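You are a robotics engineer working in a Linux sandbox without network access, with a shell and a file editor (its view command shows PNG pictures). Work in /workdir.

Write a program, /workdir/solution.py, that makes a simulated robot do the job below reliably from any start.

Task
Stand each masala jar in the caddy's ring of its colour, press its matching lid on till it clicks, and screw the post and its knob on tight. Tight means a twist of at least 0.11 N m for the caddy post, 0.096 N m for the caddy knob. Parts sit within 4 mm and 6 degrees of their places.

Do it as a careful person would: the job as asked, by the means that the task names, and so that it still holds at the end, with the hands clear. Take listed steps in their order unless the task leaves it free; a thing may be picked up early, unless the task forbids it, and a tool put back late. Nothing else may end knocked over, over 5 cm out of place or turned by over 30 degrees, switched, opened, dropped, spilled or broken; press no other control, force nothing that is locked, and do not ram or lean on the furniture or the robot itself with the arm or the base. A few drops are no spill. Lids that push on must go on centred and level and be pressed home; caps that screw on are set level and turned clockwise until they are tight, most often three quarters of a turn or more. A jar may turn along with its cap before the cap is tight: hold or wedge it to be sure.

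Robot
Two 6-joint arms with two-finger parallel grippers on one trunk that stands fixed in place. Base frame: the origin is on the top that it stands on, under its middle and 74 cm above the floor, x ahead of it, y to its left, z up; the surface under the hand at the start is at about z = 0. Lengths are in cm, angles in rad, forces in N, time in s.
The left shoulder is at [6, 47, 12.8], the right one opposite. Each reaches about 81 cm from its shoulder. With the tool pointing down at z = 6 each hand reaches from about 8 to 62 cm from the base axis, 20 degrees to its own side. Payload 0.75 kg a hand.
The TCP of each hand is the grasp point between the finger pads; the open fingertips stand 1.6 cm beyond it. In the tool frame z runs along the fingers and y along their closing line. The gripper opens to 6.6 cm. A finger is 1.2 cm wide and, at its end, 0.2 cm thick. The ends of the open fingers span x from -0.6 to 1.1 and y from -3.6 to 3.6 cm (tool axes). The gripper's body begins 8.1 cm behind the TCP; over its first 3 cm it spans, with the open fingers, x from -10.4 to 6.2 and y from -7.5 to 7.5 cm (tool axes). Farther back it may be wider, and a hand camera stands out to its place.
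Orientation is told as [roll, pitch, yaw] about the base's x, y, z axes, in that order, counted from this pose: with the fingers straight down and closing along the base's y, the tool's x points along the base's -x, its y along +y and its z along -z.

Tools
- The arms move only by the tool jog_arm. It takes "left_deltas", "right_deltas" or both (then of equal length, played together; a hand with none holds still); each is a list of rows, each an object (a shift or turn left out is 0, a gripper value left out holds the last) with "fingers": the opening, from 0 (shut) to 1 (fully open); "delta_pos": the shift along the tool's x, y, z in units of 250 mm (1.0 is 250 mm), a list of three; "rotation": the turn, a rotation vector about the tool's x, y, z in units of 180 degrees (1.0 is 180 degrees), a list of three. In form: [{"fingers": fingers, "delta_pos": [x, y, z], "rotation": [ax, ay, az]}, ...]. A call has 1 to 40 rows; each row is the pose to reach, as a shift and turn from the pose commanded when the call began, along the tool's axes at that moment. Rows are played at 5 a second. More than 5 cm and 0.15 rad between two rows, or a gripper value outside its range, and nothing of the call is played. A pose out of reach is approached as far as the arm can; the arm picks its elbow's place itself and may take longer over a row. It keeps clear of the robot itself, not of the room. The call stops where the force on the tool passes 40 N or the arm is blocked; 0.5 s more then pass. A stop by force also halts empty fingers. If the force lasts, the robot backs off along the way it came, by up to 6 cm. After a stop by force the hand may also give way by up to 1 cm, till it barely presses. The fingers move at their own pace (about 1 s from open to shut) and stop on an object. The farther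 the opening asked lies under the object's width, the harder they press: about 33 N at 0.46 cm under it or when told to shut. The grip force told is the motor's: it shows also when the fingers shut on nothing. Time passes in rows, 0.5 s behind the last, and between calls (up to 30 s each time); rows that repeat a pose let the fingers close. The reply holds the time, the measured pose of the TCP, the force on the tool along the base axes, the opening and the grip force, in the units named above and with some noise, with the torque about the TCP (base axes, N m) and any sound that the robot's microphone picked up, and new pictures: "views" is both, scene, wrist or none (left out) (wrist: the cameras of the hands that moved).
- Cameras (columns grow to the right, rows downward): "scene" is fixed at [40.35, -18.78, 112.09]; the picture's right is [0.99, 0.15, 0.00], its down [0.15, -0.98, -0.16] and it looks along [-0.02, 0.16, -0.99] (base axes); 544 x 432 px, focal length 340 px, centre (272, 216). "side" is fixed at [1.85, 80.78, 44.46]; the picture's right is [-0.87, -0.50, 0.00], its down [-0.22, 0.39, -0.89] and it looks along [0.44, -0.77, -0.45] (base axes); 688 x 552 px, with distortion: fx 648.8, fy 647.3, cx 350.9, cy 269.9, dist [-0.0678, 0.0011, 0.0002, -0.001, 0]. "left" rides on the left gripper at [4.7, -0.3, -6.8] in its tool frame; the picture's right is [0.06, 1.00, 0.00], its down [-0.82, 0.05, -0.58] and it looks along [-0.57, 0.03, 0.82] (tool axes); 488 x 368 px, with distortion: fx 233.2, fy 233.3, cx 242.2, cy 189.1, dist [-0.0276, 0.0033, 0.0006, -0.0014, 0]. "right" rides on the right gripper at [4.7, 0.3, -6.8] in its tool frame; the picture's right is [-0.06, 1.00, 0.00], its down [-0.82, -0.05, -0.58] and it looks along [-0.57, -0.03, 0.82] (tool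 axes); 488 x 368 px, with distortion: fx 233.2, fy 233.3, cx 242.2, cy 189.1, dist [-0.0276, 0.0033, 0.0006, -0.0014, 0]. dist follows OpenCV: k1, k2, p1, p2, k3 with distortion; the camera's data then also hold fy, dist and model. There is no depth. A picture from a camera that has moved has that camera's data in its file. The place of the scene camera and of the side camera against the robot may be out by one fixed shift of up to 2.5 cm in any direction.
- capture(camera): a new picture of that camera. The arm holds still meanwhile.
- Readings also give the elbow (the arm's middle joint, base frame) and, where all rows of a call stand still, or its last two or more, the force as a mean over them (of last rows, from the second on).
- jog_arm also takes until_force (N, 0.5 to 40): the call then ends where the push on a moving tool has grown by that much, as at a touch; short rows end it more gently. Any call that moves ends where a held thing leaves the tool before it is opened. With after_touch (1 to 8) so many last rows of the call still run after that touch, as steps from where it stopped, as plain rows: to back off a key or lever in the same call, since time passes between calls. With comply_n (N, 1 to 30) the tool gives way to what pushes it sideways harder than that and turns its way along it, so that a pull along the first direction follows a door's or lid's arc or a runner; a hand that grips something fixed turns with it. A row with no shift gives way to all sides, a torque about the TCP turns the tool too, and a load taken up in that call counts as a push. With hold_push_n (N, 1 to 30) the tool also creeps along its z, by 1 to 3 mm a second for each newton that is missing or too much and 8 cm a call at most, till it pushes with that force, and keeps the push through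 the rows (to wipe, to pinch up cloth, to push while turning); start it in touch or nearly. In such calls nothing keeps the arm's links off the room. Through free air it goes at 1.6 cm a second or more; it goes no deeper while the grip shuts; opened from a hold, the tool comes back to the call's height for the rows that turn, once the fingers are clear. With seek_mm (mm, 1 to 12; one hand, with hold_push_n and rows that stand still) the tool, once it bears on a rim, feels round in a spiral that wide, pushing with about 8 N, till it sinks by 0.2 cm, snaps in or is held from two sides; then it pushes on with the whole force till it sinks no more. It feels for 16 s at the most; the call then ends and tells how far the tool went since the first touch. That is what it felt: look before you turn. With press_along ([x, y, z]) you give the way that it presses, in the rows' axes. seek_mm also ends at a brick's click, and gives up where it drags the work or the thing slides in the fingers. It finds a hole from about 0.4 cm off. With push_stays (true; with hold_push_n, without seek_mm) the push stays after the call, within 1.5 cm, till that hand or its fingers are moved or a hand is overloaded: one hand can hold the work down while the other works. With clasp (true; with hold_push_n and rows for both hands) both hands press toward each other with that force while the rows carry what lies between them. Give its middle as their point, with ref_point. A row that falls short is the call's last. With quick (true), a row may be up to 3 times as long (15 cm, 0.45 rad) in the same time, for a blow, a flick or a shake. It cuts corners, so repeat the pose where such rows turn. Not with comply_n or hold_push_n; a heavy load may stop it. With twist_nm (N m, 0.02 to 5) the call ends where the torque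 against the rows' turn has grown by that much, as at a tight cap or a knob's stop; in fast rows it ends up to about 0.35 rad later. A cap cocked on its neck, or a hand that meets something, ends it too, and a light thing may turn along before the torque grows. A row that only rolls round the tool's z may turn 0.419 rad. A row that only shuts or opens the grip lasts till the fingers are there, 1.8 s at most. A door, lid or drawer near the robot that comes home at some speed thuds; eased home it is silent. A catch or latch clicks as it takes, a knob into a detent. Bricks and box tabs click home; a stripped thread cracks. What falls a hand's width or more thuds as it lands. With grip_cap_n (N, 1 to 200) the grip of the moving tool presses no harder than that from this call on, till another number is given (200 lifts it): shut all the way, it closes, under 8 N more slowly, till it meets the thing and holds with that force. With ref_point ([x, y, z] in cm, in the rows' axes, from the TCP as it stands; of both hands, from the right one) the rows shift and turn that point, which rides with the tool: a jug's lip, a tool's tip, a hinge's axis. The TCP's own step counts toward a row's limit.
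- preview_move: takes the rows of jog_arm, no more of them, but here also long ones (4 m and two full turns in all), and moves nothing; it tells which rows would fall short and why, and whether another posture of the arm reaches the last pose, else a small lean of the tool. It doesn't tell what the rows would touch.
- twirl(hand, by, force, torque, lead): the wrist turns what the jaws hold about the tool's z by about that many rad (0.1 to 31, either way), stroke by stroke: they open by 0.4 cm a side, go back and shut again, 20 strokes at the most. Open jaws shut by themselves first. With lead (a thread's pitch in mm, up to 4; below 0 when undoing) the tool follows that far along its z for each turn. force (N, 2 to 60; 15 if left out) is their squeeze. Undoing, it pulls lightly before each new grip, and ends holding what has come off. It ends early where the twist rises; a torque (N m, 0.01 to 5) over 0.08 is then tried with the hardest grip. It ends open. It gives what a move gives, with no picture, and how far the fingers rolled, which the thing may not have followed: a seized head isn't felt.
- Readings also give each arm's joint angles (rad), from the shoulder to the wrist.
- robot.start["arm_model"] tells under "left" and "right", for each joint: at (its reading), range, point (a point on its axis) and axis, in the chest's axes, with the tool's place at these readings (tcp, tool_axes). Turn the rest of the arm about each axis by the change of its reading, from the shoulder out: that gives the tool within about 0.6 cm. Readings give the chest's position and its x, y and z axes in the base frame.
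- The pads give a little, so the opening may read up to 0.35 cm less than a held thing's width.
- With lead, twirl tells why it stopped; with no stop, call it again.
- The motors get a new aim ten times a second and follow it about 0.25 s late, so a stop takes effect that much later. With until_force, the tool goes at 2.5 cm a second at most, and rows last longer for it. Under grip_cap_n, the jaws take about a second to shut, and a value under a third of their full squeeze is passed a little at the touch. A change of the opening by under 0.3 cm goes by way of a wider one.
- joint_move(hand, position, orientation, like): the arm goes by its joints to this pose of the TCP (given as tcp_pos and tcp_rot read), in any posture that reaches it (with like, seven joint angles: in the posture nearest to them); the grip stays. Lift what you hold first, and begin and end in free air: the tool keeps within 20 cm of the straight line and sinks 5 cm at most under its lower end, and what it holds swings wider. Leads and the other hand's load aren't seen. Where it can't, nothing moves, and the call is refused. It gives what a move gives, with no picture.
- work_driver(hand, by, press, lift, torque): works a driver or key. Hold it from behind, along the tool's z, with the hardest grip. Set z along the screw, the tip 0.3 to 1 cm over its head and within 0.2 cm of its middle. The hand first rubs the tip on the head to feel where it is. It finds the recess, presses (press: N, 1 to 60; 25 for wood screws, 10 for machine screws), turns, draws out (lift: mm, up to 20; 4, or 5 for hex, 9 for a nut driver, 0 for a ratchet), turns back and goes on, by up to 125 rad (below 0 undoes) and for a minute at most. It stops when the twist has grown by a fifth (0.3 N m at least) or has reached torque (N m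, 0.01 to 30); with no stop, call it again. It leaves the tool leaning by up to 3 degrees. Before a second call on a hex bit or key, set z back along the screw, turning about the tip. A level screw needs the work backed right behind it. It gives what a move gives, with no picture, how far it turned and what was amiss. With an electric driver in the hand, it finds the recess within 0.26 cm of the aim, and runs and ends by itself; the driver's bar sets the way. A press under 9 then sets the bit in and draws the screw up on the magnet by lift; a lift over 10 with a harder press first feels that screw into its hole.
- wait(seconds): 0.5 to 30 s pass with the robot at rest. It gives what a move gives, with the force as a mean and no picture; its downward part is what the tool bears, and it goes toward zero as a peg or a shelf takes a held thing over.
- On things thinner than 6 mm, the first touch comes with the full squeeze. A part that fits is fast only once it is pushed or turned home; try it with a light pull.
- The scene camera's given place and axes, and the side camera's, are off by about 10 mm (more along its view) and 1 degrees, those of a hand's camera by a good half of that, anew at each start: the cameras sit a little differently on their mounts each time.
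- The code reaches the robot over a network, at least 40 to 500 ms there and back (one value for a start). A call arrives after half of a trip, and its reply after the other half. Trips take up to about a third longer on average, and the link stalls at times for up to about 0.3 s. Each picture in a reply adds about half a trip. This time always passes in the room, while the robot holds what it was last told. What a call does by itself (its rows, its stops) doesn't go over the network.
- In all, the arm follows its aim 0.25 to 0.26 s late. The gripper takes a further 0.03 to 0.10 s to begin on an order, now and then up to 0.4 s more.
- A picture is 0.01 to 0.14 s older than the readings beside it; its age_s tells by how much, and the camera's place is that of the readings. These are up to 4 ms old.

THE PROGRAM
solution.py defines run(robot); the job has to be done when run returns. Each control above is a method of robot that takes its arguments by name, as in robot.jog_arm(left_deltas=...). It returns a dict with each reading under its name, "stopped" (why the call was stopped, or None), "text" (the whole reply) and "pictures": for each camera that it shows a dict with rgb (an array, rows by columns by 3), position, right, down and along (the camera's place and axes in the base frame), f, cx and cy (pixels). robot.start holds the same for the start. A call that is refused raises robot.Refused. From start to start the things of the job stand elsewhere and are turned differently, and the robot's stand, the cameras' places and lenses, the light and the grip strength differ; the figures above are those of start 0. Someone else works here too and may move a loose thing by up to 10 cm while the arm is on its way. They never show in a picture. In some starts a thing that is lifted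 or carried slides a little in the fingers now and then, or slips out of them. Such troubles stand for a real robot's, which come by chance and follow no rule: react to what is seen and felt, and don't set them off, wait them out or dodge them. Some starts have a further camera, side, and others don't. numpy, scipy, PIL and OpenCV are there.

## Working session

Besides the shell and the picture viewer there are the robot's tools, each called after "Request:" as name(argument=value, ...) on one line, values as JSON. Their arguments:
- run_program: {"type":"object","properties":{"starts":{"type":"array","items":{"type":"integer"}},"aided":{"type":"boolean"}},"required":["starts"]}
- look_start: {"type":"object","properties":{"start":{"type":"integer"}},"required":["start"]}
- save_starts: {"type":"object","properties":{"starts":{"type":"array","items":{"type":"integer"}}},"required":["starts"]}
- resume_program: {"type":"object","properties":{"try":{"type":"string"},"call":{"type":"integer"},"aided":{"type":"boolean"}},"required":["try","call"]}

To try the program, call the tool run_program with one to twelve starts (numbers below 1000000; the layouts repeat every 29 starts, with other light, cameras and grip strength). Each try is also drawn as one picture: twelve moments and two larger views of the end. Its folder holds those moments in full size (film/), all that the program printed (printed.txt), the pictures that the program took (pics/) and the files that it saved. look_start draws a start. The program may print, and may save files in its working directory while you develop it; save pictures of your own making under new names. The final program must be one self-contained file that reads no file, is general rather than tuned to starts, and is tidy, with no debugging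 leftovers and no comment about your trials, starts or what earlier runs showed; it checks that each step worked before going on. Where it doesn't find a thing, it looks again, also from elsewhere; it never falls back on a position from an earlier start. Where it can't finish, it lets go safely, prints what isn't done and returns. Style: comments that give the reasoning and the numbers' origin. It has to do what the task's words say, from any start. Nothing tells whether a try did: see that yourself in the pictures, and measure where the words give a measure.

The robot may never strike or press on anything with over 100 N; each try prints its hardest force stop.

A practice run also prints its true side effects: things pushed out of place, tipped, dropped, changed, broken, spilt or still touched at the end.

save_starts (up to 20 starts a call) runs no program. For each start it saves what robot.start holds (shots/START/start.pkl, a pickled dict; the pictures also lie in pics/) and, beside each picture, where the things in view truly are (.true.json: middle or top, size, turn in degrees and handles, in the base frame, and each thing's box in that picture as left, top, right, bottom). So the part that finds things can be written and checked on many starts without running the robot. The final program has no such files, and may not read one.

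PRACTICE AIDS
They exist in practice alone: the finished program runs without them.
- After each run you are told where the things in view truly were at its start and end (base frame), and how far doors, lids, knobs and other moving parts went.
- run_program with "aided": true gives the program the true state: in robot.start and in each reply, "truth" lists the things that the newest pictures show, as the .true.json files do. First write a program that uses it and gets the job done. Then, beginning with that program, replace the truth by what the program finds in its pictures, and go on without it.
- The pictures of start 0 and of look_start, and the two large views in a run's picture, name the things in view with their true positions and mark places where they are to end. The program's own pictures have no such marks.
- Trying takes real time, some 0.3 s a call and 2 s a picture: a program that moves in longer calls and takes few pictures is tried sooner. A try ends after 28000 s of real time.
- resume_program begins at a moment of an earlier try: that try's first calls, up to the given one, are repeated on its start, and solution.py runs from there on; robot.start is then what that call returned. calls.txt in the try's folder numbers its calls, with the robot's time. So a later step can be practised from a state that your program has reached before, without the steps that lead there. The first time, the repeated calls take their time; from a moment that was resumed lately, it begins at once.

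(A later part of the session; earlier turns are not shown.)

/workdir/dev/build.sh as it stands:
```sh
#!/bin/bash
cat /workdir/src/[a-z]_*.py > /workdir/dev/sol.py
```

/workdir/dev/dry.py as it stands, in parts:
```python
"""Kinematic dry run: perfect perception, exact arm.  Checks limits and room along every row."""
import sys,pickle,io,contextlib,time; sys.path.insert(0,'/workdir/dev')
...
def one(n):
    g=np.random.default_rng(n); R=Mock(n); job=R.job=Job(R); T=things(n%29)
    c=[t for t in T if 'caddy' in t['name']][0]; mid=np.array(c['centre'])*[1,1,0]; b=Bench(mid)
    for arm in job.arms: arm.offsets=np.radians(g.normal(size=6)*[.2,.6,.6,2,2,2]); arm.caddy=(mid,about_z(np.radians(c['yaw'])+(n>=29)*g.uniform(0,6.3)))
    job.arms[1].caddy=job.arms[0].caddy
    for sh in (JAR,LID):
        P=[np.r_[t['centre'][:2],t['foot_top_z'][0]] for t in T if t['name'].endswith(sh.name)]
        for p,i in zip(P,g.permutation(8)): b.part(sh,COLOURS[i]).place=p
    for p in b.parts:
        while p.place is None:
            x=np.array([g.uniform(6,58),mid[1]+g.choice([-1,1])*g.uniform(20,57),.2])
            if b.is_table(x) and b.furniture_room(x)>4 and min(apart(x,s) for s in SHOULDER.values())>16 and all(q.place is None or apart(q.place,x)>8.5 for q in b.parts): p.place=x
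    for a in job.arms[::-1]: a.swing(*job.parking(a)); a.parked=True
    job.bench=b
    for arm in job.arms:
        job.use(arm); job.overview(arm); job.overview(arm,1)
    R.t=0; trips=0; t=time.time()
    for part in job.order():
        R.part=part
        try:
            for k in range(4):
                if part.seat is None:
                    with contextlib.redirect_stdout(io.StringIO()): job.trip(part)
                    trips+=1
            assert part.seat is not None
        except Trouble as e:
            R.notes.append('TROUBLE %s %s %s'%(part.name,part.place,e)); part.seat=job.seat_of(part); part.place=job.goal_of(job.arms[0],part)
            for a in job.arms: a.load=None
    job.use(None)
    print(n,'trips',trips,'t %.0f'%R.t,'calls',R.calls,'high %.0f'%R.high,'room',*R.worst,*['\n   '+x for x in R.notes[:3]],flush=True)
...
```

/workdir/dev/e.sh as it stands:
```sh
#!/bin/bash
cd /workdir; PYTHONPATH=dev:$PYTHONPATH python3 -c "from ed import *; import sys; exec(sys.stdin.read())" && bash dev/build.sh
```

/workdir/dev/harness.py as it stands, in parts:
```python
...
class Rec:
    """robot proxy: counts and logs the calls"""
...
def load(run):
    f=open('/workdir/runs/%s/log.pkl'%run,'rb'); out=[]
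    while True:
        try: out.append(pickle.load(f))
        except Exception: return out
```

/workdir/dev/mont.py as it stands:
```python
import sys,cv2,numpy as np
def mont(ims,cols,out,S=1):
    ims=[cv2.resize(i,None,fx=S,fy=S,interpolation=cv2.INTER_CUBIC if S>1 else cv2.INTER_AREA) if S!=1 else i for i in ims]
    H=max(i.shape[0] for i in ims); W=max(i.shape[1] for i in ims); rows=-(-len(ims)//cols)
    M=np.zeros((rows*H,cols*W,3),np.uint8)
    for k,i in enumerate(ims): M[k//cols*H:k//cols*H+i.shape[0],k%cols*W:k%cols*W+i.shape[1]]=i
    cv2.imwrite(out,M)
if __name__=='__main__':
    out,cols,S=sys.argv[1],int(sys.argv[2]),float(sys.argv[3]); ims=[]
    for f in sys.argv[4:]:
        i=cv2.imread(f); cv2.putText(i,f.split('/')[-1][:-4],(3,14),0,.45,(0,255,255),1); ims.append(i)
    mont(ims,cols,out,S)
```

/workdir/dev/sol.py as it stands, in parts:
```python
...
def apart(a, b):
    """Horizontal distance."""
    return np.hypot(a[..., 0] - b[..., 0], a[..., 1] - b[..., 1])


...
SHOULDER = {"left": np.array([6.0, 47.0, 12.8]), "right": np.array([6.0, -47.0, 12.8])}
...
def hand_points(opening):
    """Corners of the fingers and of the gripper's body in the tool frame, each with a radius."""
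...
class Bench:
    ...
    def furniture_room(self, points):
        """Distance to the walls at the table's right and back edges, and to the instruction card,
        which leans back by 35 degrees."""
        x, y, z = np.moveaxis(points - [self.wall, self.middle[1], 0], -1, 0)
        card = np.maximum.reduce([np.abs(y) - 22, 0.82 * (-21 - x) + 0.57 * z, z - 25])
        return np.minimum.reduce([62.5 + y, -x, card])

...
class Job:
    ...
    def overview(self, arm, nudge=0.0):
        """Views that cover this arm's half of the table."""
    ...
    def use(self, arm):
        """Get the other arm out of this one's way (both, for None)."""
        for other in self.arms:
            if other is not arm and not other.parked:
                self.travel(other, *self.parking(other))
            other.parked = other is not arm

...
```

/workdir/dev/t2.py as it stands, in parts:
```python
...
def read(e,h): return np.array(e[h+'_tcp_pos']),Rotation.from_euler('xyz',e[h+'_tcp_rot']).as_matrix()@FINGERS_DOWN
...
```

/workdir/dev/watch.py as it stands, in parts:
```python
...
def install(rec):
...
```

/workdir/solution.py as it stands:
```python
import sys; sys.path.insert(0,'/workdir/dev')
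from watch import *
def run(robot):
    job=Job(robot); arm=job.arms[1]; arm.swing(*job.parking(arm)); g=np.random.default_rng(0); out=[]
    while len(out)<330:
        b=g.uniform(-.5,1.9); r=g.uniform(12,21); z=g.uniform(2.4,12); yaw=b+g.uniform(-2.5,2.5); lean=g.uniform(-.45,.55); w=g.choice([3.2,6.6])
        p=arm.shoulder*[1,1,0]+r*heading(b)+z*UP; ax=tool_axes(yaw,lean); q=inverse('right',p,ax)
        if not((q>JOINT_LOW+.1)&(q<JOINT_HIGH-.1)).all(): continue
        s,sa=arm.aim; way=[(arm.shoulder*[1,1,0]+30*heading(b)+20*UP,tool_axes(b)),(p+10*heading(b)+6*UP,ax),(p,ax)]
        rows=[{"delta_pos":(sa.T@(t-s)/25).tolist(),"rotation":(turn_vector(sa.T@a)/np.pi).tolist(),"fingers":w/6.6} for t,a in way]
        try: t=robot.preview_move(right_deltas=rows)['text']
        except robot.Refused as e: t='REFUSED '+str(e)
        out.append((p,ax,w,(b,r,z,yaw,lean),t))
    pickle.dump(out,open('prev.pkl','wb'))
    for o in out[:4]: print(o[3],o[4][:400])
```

```bash
cd /workdir; cat > dev/t26.py <<'EOF'
from watch import *
out=pickle.load(open('/workdir/runs/032_start0/prev.pkl','rb'))
bad=np.array(['row 3: the arm would meet' in o[4] for o in out]); print(bad.sum(),len(out),sum('every row' in o[4] for o in out))
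S=SHOULDER['right']
def room(o,r,top,r0=10.5):
    B=hand_points(o[2]); P=o[0]+B[:,:3]@o[1].T; posts=np.array([(r0,2.5),(r,top)])
    g=np.maximum(apart(P,S)[:,None]-posts[:,0],P[:,2:]-posts[:,1]).min(1)-B[:,3]; return g.min(),g.argmin(),P[g.argmin()]
for r,top in [(6,18),(7,18),(8,18),(8,22),(9,18),(9,22),(10,22),(9,14),(10,14),(11,14)]:
    R=np.array([room(o,r,top)[0] for o in out]); print(r,top,'max room of bad',np.sort(R[bad])[-5:],'ok with room>.4: %d of %d'%((R[~bad]>.4).sum(),(~bad).sum()))
for o in sorted([o for o,b in zip(out,bad) if b],key=lambda o:-room(o,6,18)[0])[:14]:
    m=room(o,6,18); print(np.array(o[3]),'%.1f'%m[0],hand_points(o[2])[m[1]],'r %.1f z %.1f'%(apart(m[2],S),m[2][2]),o[4][o[4].find('short by'):][:16])
EOF
python3 dev/t26.py
```

```text
82 330 225
6 18 max room of bad [1.992 2.023 2.117 2.431 3.161] ok with room>.4: 215 of 248
7 18 max room of bad [1.053 1.067 1.117 1.431 2.161] ok with room>.4: 198 of 248
8 18 max room of bad [0.053 0.067 0.117 0.431 1.161] ok with room>.4: 166 of 248
8 22 max room of bad [-0.008  0.053  0.067  0.431  1.161] ok with room>.4: 157 of 248
9 18 max room of bad [-0.767 -0.731 -0.569 -0.158  0.161] ok with room>.4: 130 of 248
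9 22 max room of bad [-0.947 -0.933 -0.569 -0.158  0.161] ok with room>.4: 118 of 248
10 22 max room of bad [-1.933 -1.883 -1.569 -1.084 -0.839] ok with room>.4: 93 of 248
9 14 max room of bad [0.036 0.095 0.128 0.251 0.897] ok with room>.4: 173 of 248
10 14 max room of bad [-0.636 -0.631 -0.524 -0.342  0.789] ok with room>.4: 149 of 248
11 14 max room of bad [-1.069 -1.007 -0.95  -0.63  -0.211] ok with room>.4: 117 of 248
[-0.46  13.485  7.582  0.09  -0.368] 3.2 [ 6.2  1.2 -6.2  0.7] r 9.9 z 15.6 short by 0.9 cm 
[-0.463 17.077  4.236  0.87   0.029] 2.4 [ 3.   7.5 -8.1  0.7] r 9.1 z 12.2 short by 1.1 cm 
[ 0.974 12.255  9.305 -1.446  0.308] 2.1 [-3.  -7.5 -8.1  0.7] r 8.8 z 17.9 short by 0.8 cm 
[ 0.668 16.284  4.879 -1.052  0.262] 2.0 [ 1.1  -4.05  0.3   0.  ] r 12.5 z 4.3 short by 0.7 cm 
[-0.167 12.733  6.802 -1.115 -0.446] 2.0 [ 3.  -7.5 -8.1  0.7] r 8.7 z 15.4 short by 2.9 cm 
[ 1.637 16.591  3.873  0.265  0.004] 1.9 [ 1.1  -4.05  0.3   0.  ] r 12.4 z 3.6 short by 0.9 cm 
[ 1.296 12.78   6.488  0.779 -0.248] 1.7 [ 6.2 -1.2 -6.2  0.7] r 8.4 z 14.0 short by 0.9 cm 
[ 0.881 15.822  4.822  2.499  0.194] 1.6 [-3.   7.5 -8.1  0.7] r 8.3 z 13.3 short by 1.1 cm 
[ 0.748 16.166  5.153 -0.606  0.245] 1.6 [  0.   -7.5 -11.    0.7] r 8.3 z 15.8 short by 1.1 cm 
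[ 1.009 14.262  4.414  1.64   0.047] 1.5 [ 3.   7.5 -8.1  0.7] r 8.2 z 12.4 short by 0.4 cm 
[-0.242 16.069  6.189 -1.58   0.299] 1.5 [  0.   -7.5 -11.    0.7] r 8.2 z 16.7 short by 0.6 cm 
[ 0.408 13.071  6.499  1.026 -0.073] 1.4 [ 6.2  1.2 -6.2  0.7] r 8.1 z 13.1 short by 2.0 cm 
[-0.479 14.781  6.89  -1.17   0.074] 1.3 [ 3.  -7.5 -8.1  0.7] r 8.0 z 14.7 short by 1.0 cm 
[ 0.451 15.378  7.336 -0.876 -0.276] 1.3 [ 3.  -7.5 -8.1  0.7] r 8.0 z 15.9 short by 0.6 cm 
```

```bash
cd /workdir; dev/e.sh <<'EOF'
sub(F,'''        posts += [(*s[:2], r, top) for s in SHOULDER.values() for r, top in [(10.5, 2.5), (6, 18)]]
''','''        # The arms' feet and shoulders, with the margin that the robot itself keeps from them.
        posts += [(*s[:2], r, top) for s in SHOULDER.values() for r, top in [(11, 3), (8.8, 19)]]
''')
EOF
python3 - <<'EOF'
import re
s=open('/workdir/dev/dry.py').read()
s=s.replace("job.use(arm); job.overview(arm); job.overview(arm,1)","job.overview(arm); job.overview(arm,1)")
s=s.replace("    job.bench=b\n","    job.bench=b; b.wall=68.7 if n%29 in(1,12,13) else 73.7\n")
s=s.replace("x=np.array([g.uniform(6,58)","b.wall=68.7 if n%29 in(1,12,13) else 73.7; x=np.array([g.uniform(6,66)").replace("b.furniture_room(x)>4 and min(apart(x,s) for s in SHOULDER.values())>16","b.furniture_room(x)>5 and 13.5<min(apart(x,s) for s in SHOULDER.values())<62.5")
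open('/workdir/dev/dry.py','w').write(s)
EOF
(timeout 570 python3 dev/dry.py 0 15 > /tmp/d0.txt 2>&1 &  timeout 570 python3 dev/dry.py 15 29 > /tmp/d1.txt 2>&1; wait); cat /tmp/d0.txt /tmp/d1.txt | cut -c1-220
```

```text
0 trips 21 t 651 calls 376 high 29 room 0.92 pink lid put_down/travel row 1/18 ball [ 6.2  1.2 -6.2] at [ 16.41 -47.2   14.83] furn 11.5 []
1 trips 21 t 654 calls 378 high 30 room 1.04 orange lid let_go row 0/1 ball [-0.3  -1.73  1.62] at [26.19  2.45  8.69] furn 22.6 ['orange jar']
2 trips 22 t 660 calls 388 high 30 room 1.02 pink lid let_go row 0/1 ball [ 0.8  -1.73  1.62] at [47.1  -1.48  8.67] furn 9.5 ['pink jar']
3 trips 24 t 709 calls 413 high 31 room 1.06 red lid let_go row 0/1 ball [0.8  1.73 1.62] at [44.46 -2.08  8.71] furn 11.7 ['red jar']
4 trips 22 t 674 calls 391 high 29 room 0.98 white lid press_lid row 0/1 ball [ 0.8  -0.83  1.62] at [47.64  3.45  8.63] furn 9.1 ['white jar']
5 trips 25 t 757 calls 443 high 31 room 1.02 white lid let_go row 0/1 ball [0.8  1.73 1.62] at [47.17 -0.59  8.67] furn 9.5 ['white jar']
6 trips 20 t 637 calls 363 high 30 room 0.98 white lid press_lid row 0/1 ball [0.8  0.83 1.62] at [46.54  3.77  8.63] furn 10.0 ['white jar']
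7 trips 21 t 637 calls 374 high 30 room 0.98 red lid press_lid row 0/1 ball [ 0.8  -0.83  1.62] at [ 46.33 -13.76   8.63] furn 10.1 ['red jar']
8 trips 22 t 678 calls 391 high 31 room 0.98 white lid press_lid row 0/1 ball [ 0.8  -0.83  1.62] at [46.64  2.42  8.63] furn 9.9 ['white jar']
9 trips 22 t 674 calls 389 high 29 room 1.02 orange lid let_go row 0/1 ball [0.8  1.73 1.62] at [31.45 10.34  8.67] furn 22.4 ['orange jar']
10 trips 20 t 640 calls 369 high 31 room 1.02 orange lid let_go row 0/1 ball [ 0.8  -1.73  1.62] at [32.52  9.3   8.67] furn 21.5 ['orange jar']
11 trips 21 t 645 calls 377 high 30 room 1.02 orange lid let_go row 0/1 ball [ 0.8  -1.73  1.62] at [34.57  8.85  8.67] furn 19.8 ['orange jar']
12 trips 22 t 666 calls 388 high 30 room 1.09 purple lid let_go row 0/1 ball [ 0.8  -1.73  1.62] at [ 24.48 -12.19   8.74] furn 24.0 ['purple jar']
13 trips 22 t 689 calls 392 high 30 room 0.46 green lid bring_over/travel row 5/20 ball [-0.72  2.16  4.14] at [ 56.74 -23.96  12.83] furn 0.5 []
14 trips 26 t 757 calls 441 high 31 room 0.98 red lid press_lid row 0/1 ball [ 0.8  -0.83  1.62] at [45.18 -3.2   8.63] furn 11.1 ['red jar'] 
   LIMIT blue lid pick/travel [-0.71  0.52  1.06  0.1   1.53 -0.04] [-0.75  0.84  0.45  0.1   1.89 -0.04]
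15 trips 22 t 702 calls 410 high 31 room 0.93 knob bring_over/travel row 1/21 ball [-3.  -7.5 -8.1] at [ 32.65 -61.97  15.09] furn 1.6 []
16 trips 21 t 654 calls 379 high 30 room 1.02 orange lid let_go row 0/1 ball [ 0.8  -1.73  1.62] at [30.27  9.77  8.67] furn 23.3 ['orange jar']
17 trips 23 t 699 calls 404 high 29 room 1.02 pink lid let_go row 0/1 ball [ 0.8  -1.73  1.62] at [47.1  -1.48  8.67] furn 9.5 ['pink jar']
18 trips 23 t 699 calls 404 high 31 room 1.02 pink lid let_go row 0/1 ball [0.8  1.73 1.62] at [47.1   1.33  8.67] furn 9.5 ['pink jar']
19 trips 23 t 691 calls 402 high 30 room 1.06 green lid let_go row 0/1 ball [0.8  1.73 1.62] at [40.79 -1.08  8.71] furn 14.7 ['green jar']
20 trips 22 t 676 calls 390 high 30 room 1.02 pink lid let_go row 0/1 ball [0.8  1.73 1.62] at [44.47  0.77  8.67] furn 11.7 ['pink jar']
21 trips 21 t 673 calls 395 high 30 room 0.98 white lid press_lid row 0/1 ball [ 0.8  -0.83  1.62] at [47.86 -1.81  8.63] furn 8.9 ['white jar']
22 trips 23 t 685 calls 402 high 30 room 1.06 pink lid let_go row 0/1 ball [ 0.8  -1.73  1.62] at [45.29 -0.98  8.71] furn 11.0 ['pink jar']
23 trips 19 t 592 calls 349 high 31 room 1.02 orange lid let_go row 0/1 ball [ 0.8  -1.73  1.62] at [32.88  8.55  8.67] furn 21.2 ['orange jar']
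24 trips 26 t 763 calls 440 high 30 room 1.06 pink lid let_go row 0/1 ball [ 0.8  -1.73  1.62] at [43.13 -1.15  8.71] furn 12.8 ['pink jar']
25 trips 23 t 687 calls 399 high 31 room 0.77 green lid bring_over/travel row 0/19 ball [ 6.2 -1.2 -6.2] at [10.52 37.78 14.28] furn 42.7 []
26 trips 24 t 708 calls 414 high 31 room 1.02 pink lid let_go row 0/1 ball [ 0.8  -1.73  1.62] at [47.1  -1.48  8.67] furn 9.5 ['pink jar']
27 trips 22 t 682 calls 393 high 38 room 0.98 red lid press_lid row 0/1 ball [0.8  0.83 1.62] at [46.48 -2.16  8.63] furn 10.0 ['red jar']
28 trips 22 t 668 calls 389 high 30 room 1.02 orange lid let_go row 0/1 ball [ 0.8  -1.73  1.62] at [32.41  9.4   8.67] furn 21.6 ['orange jar']
```

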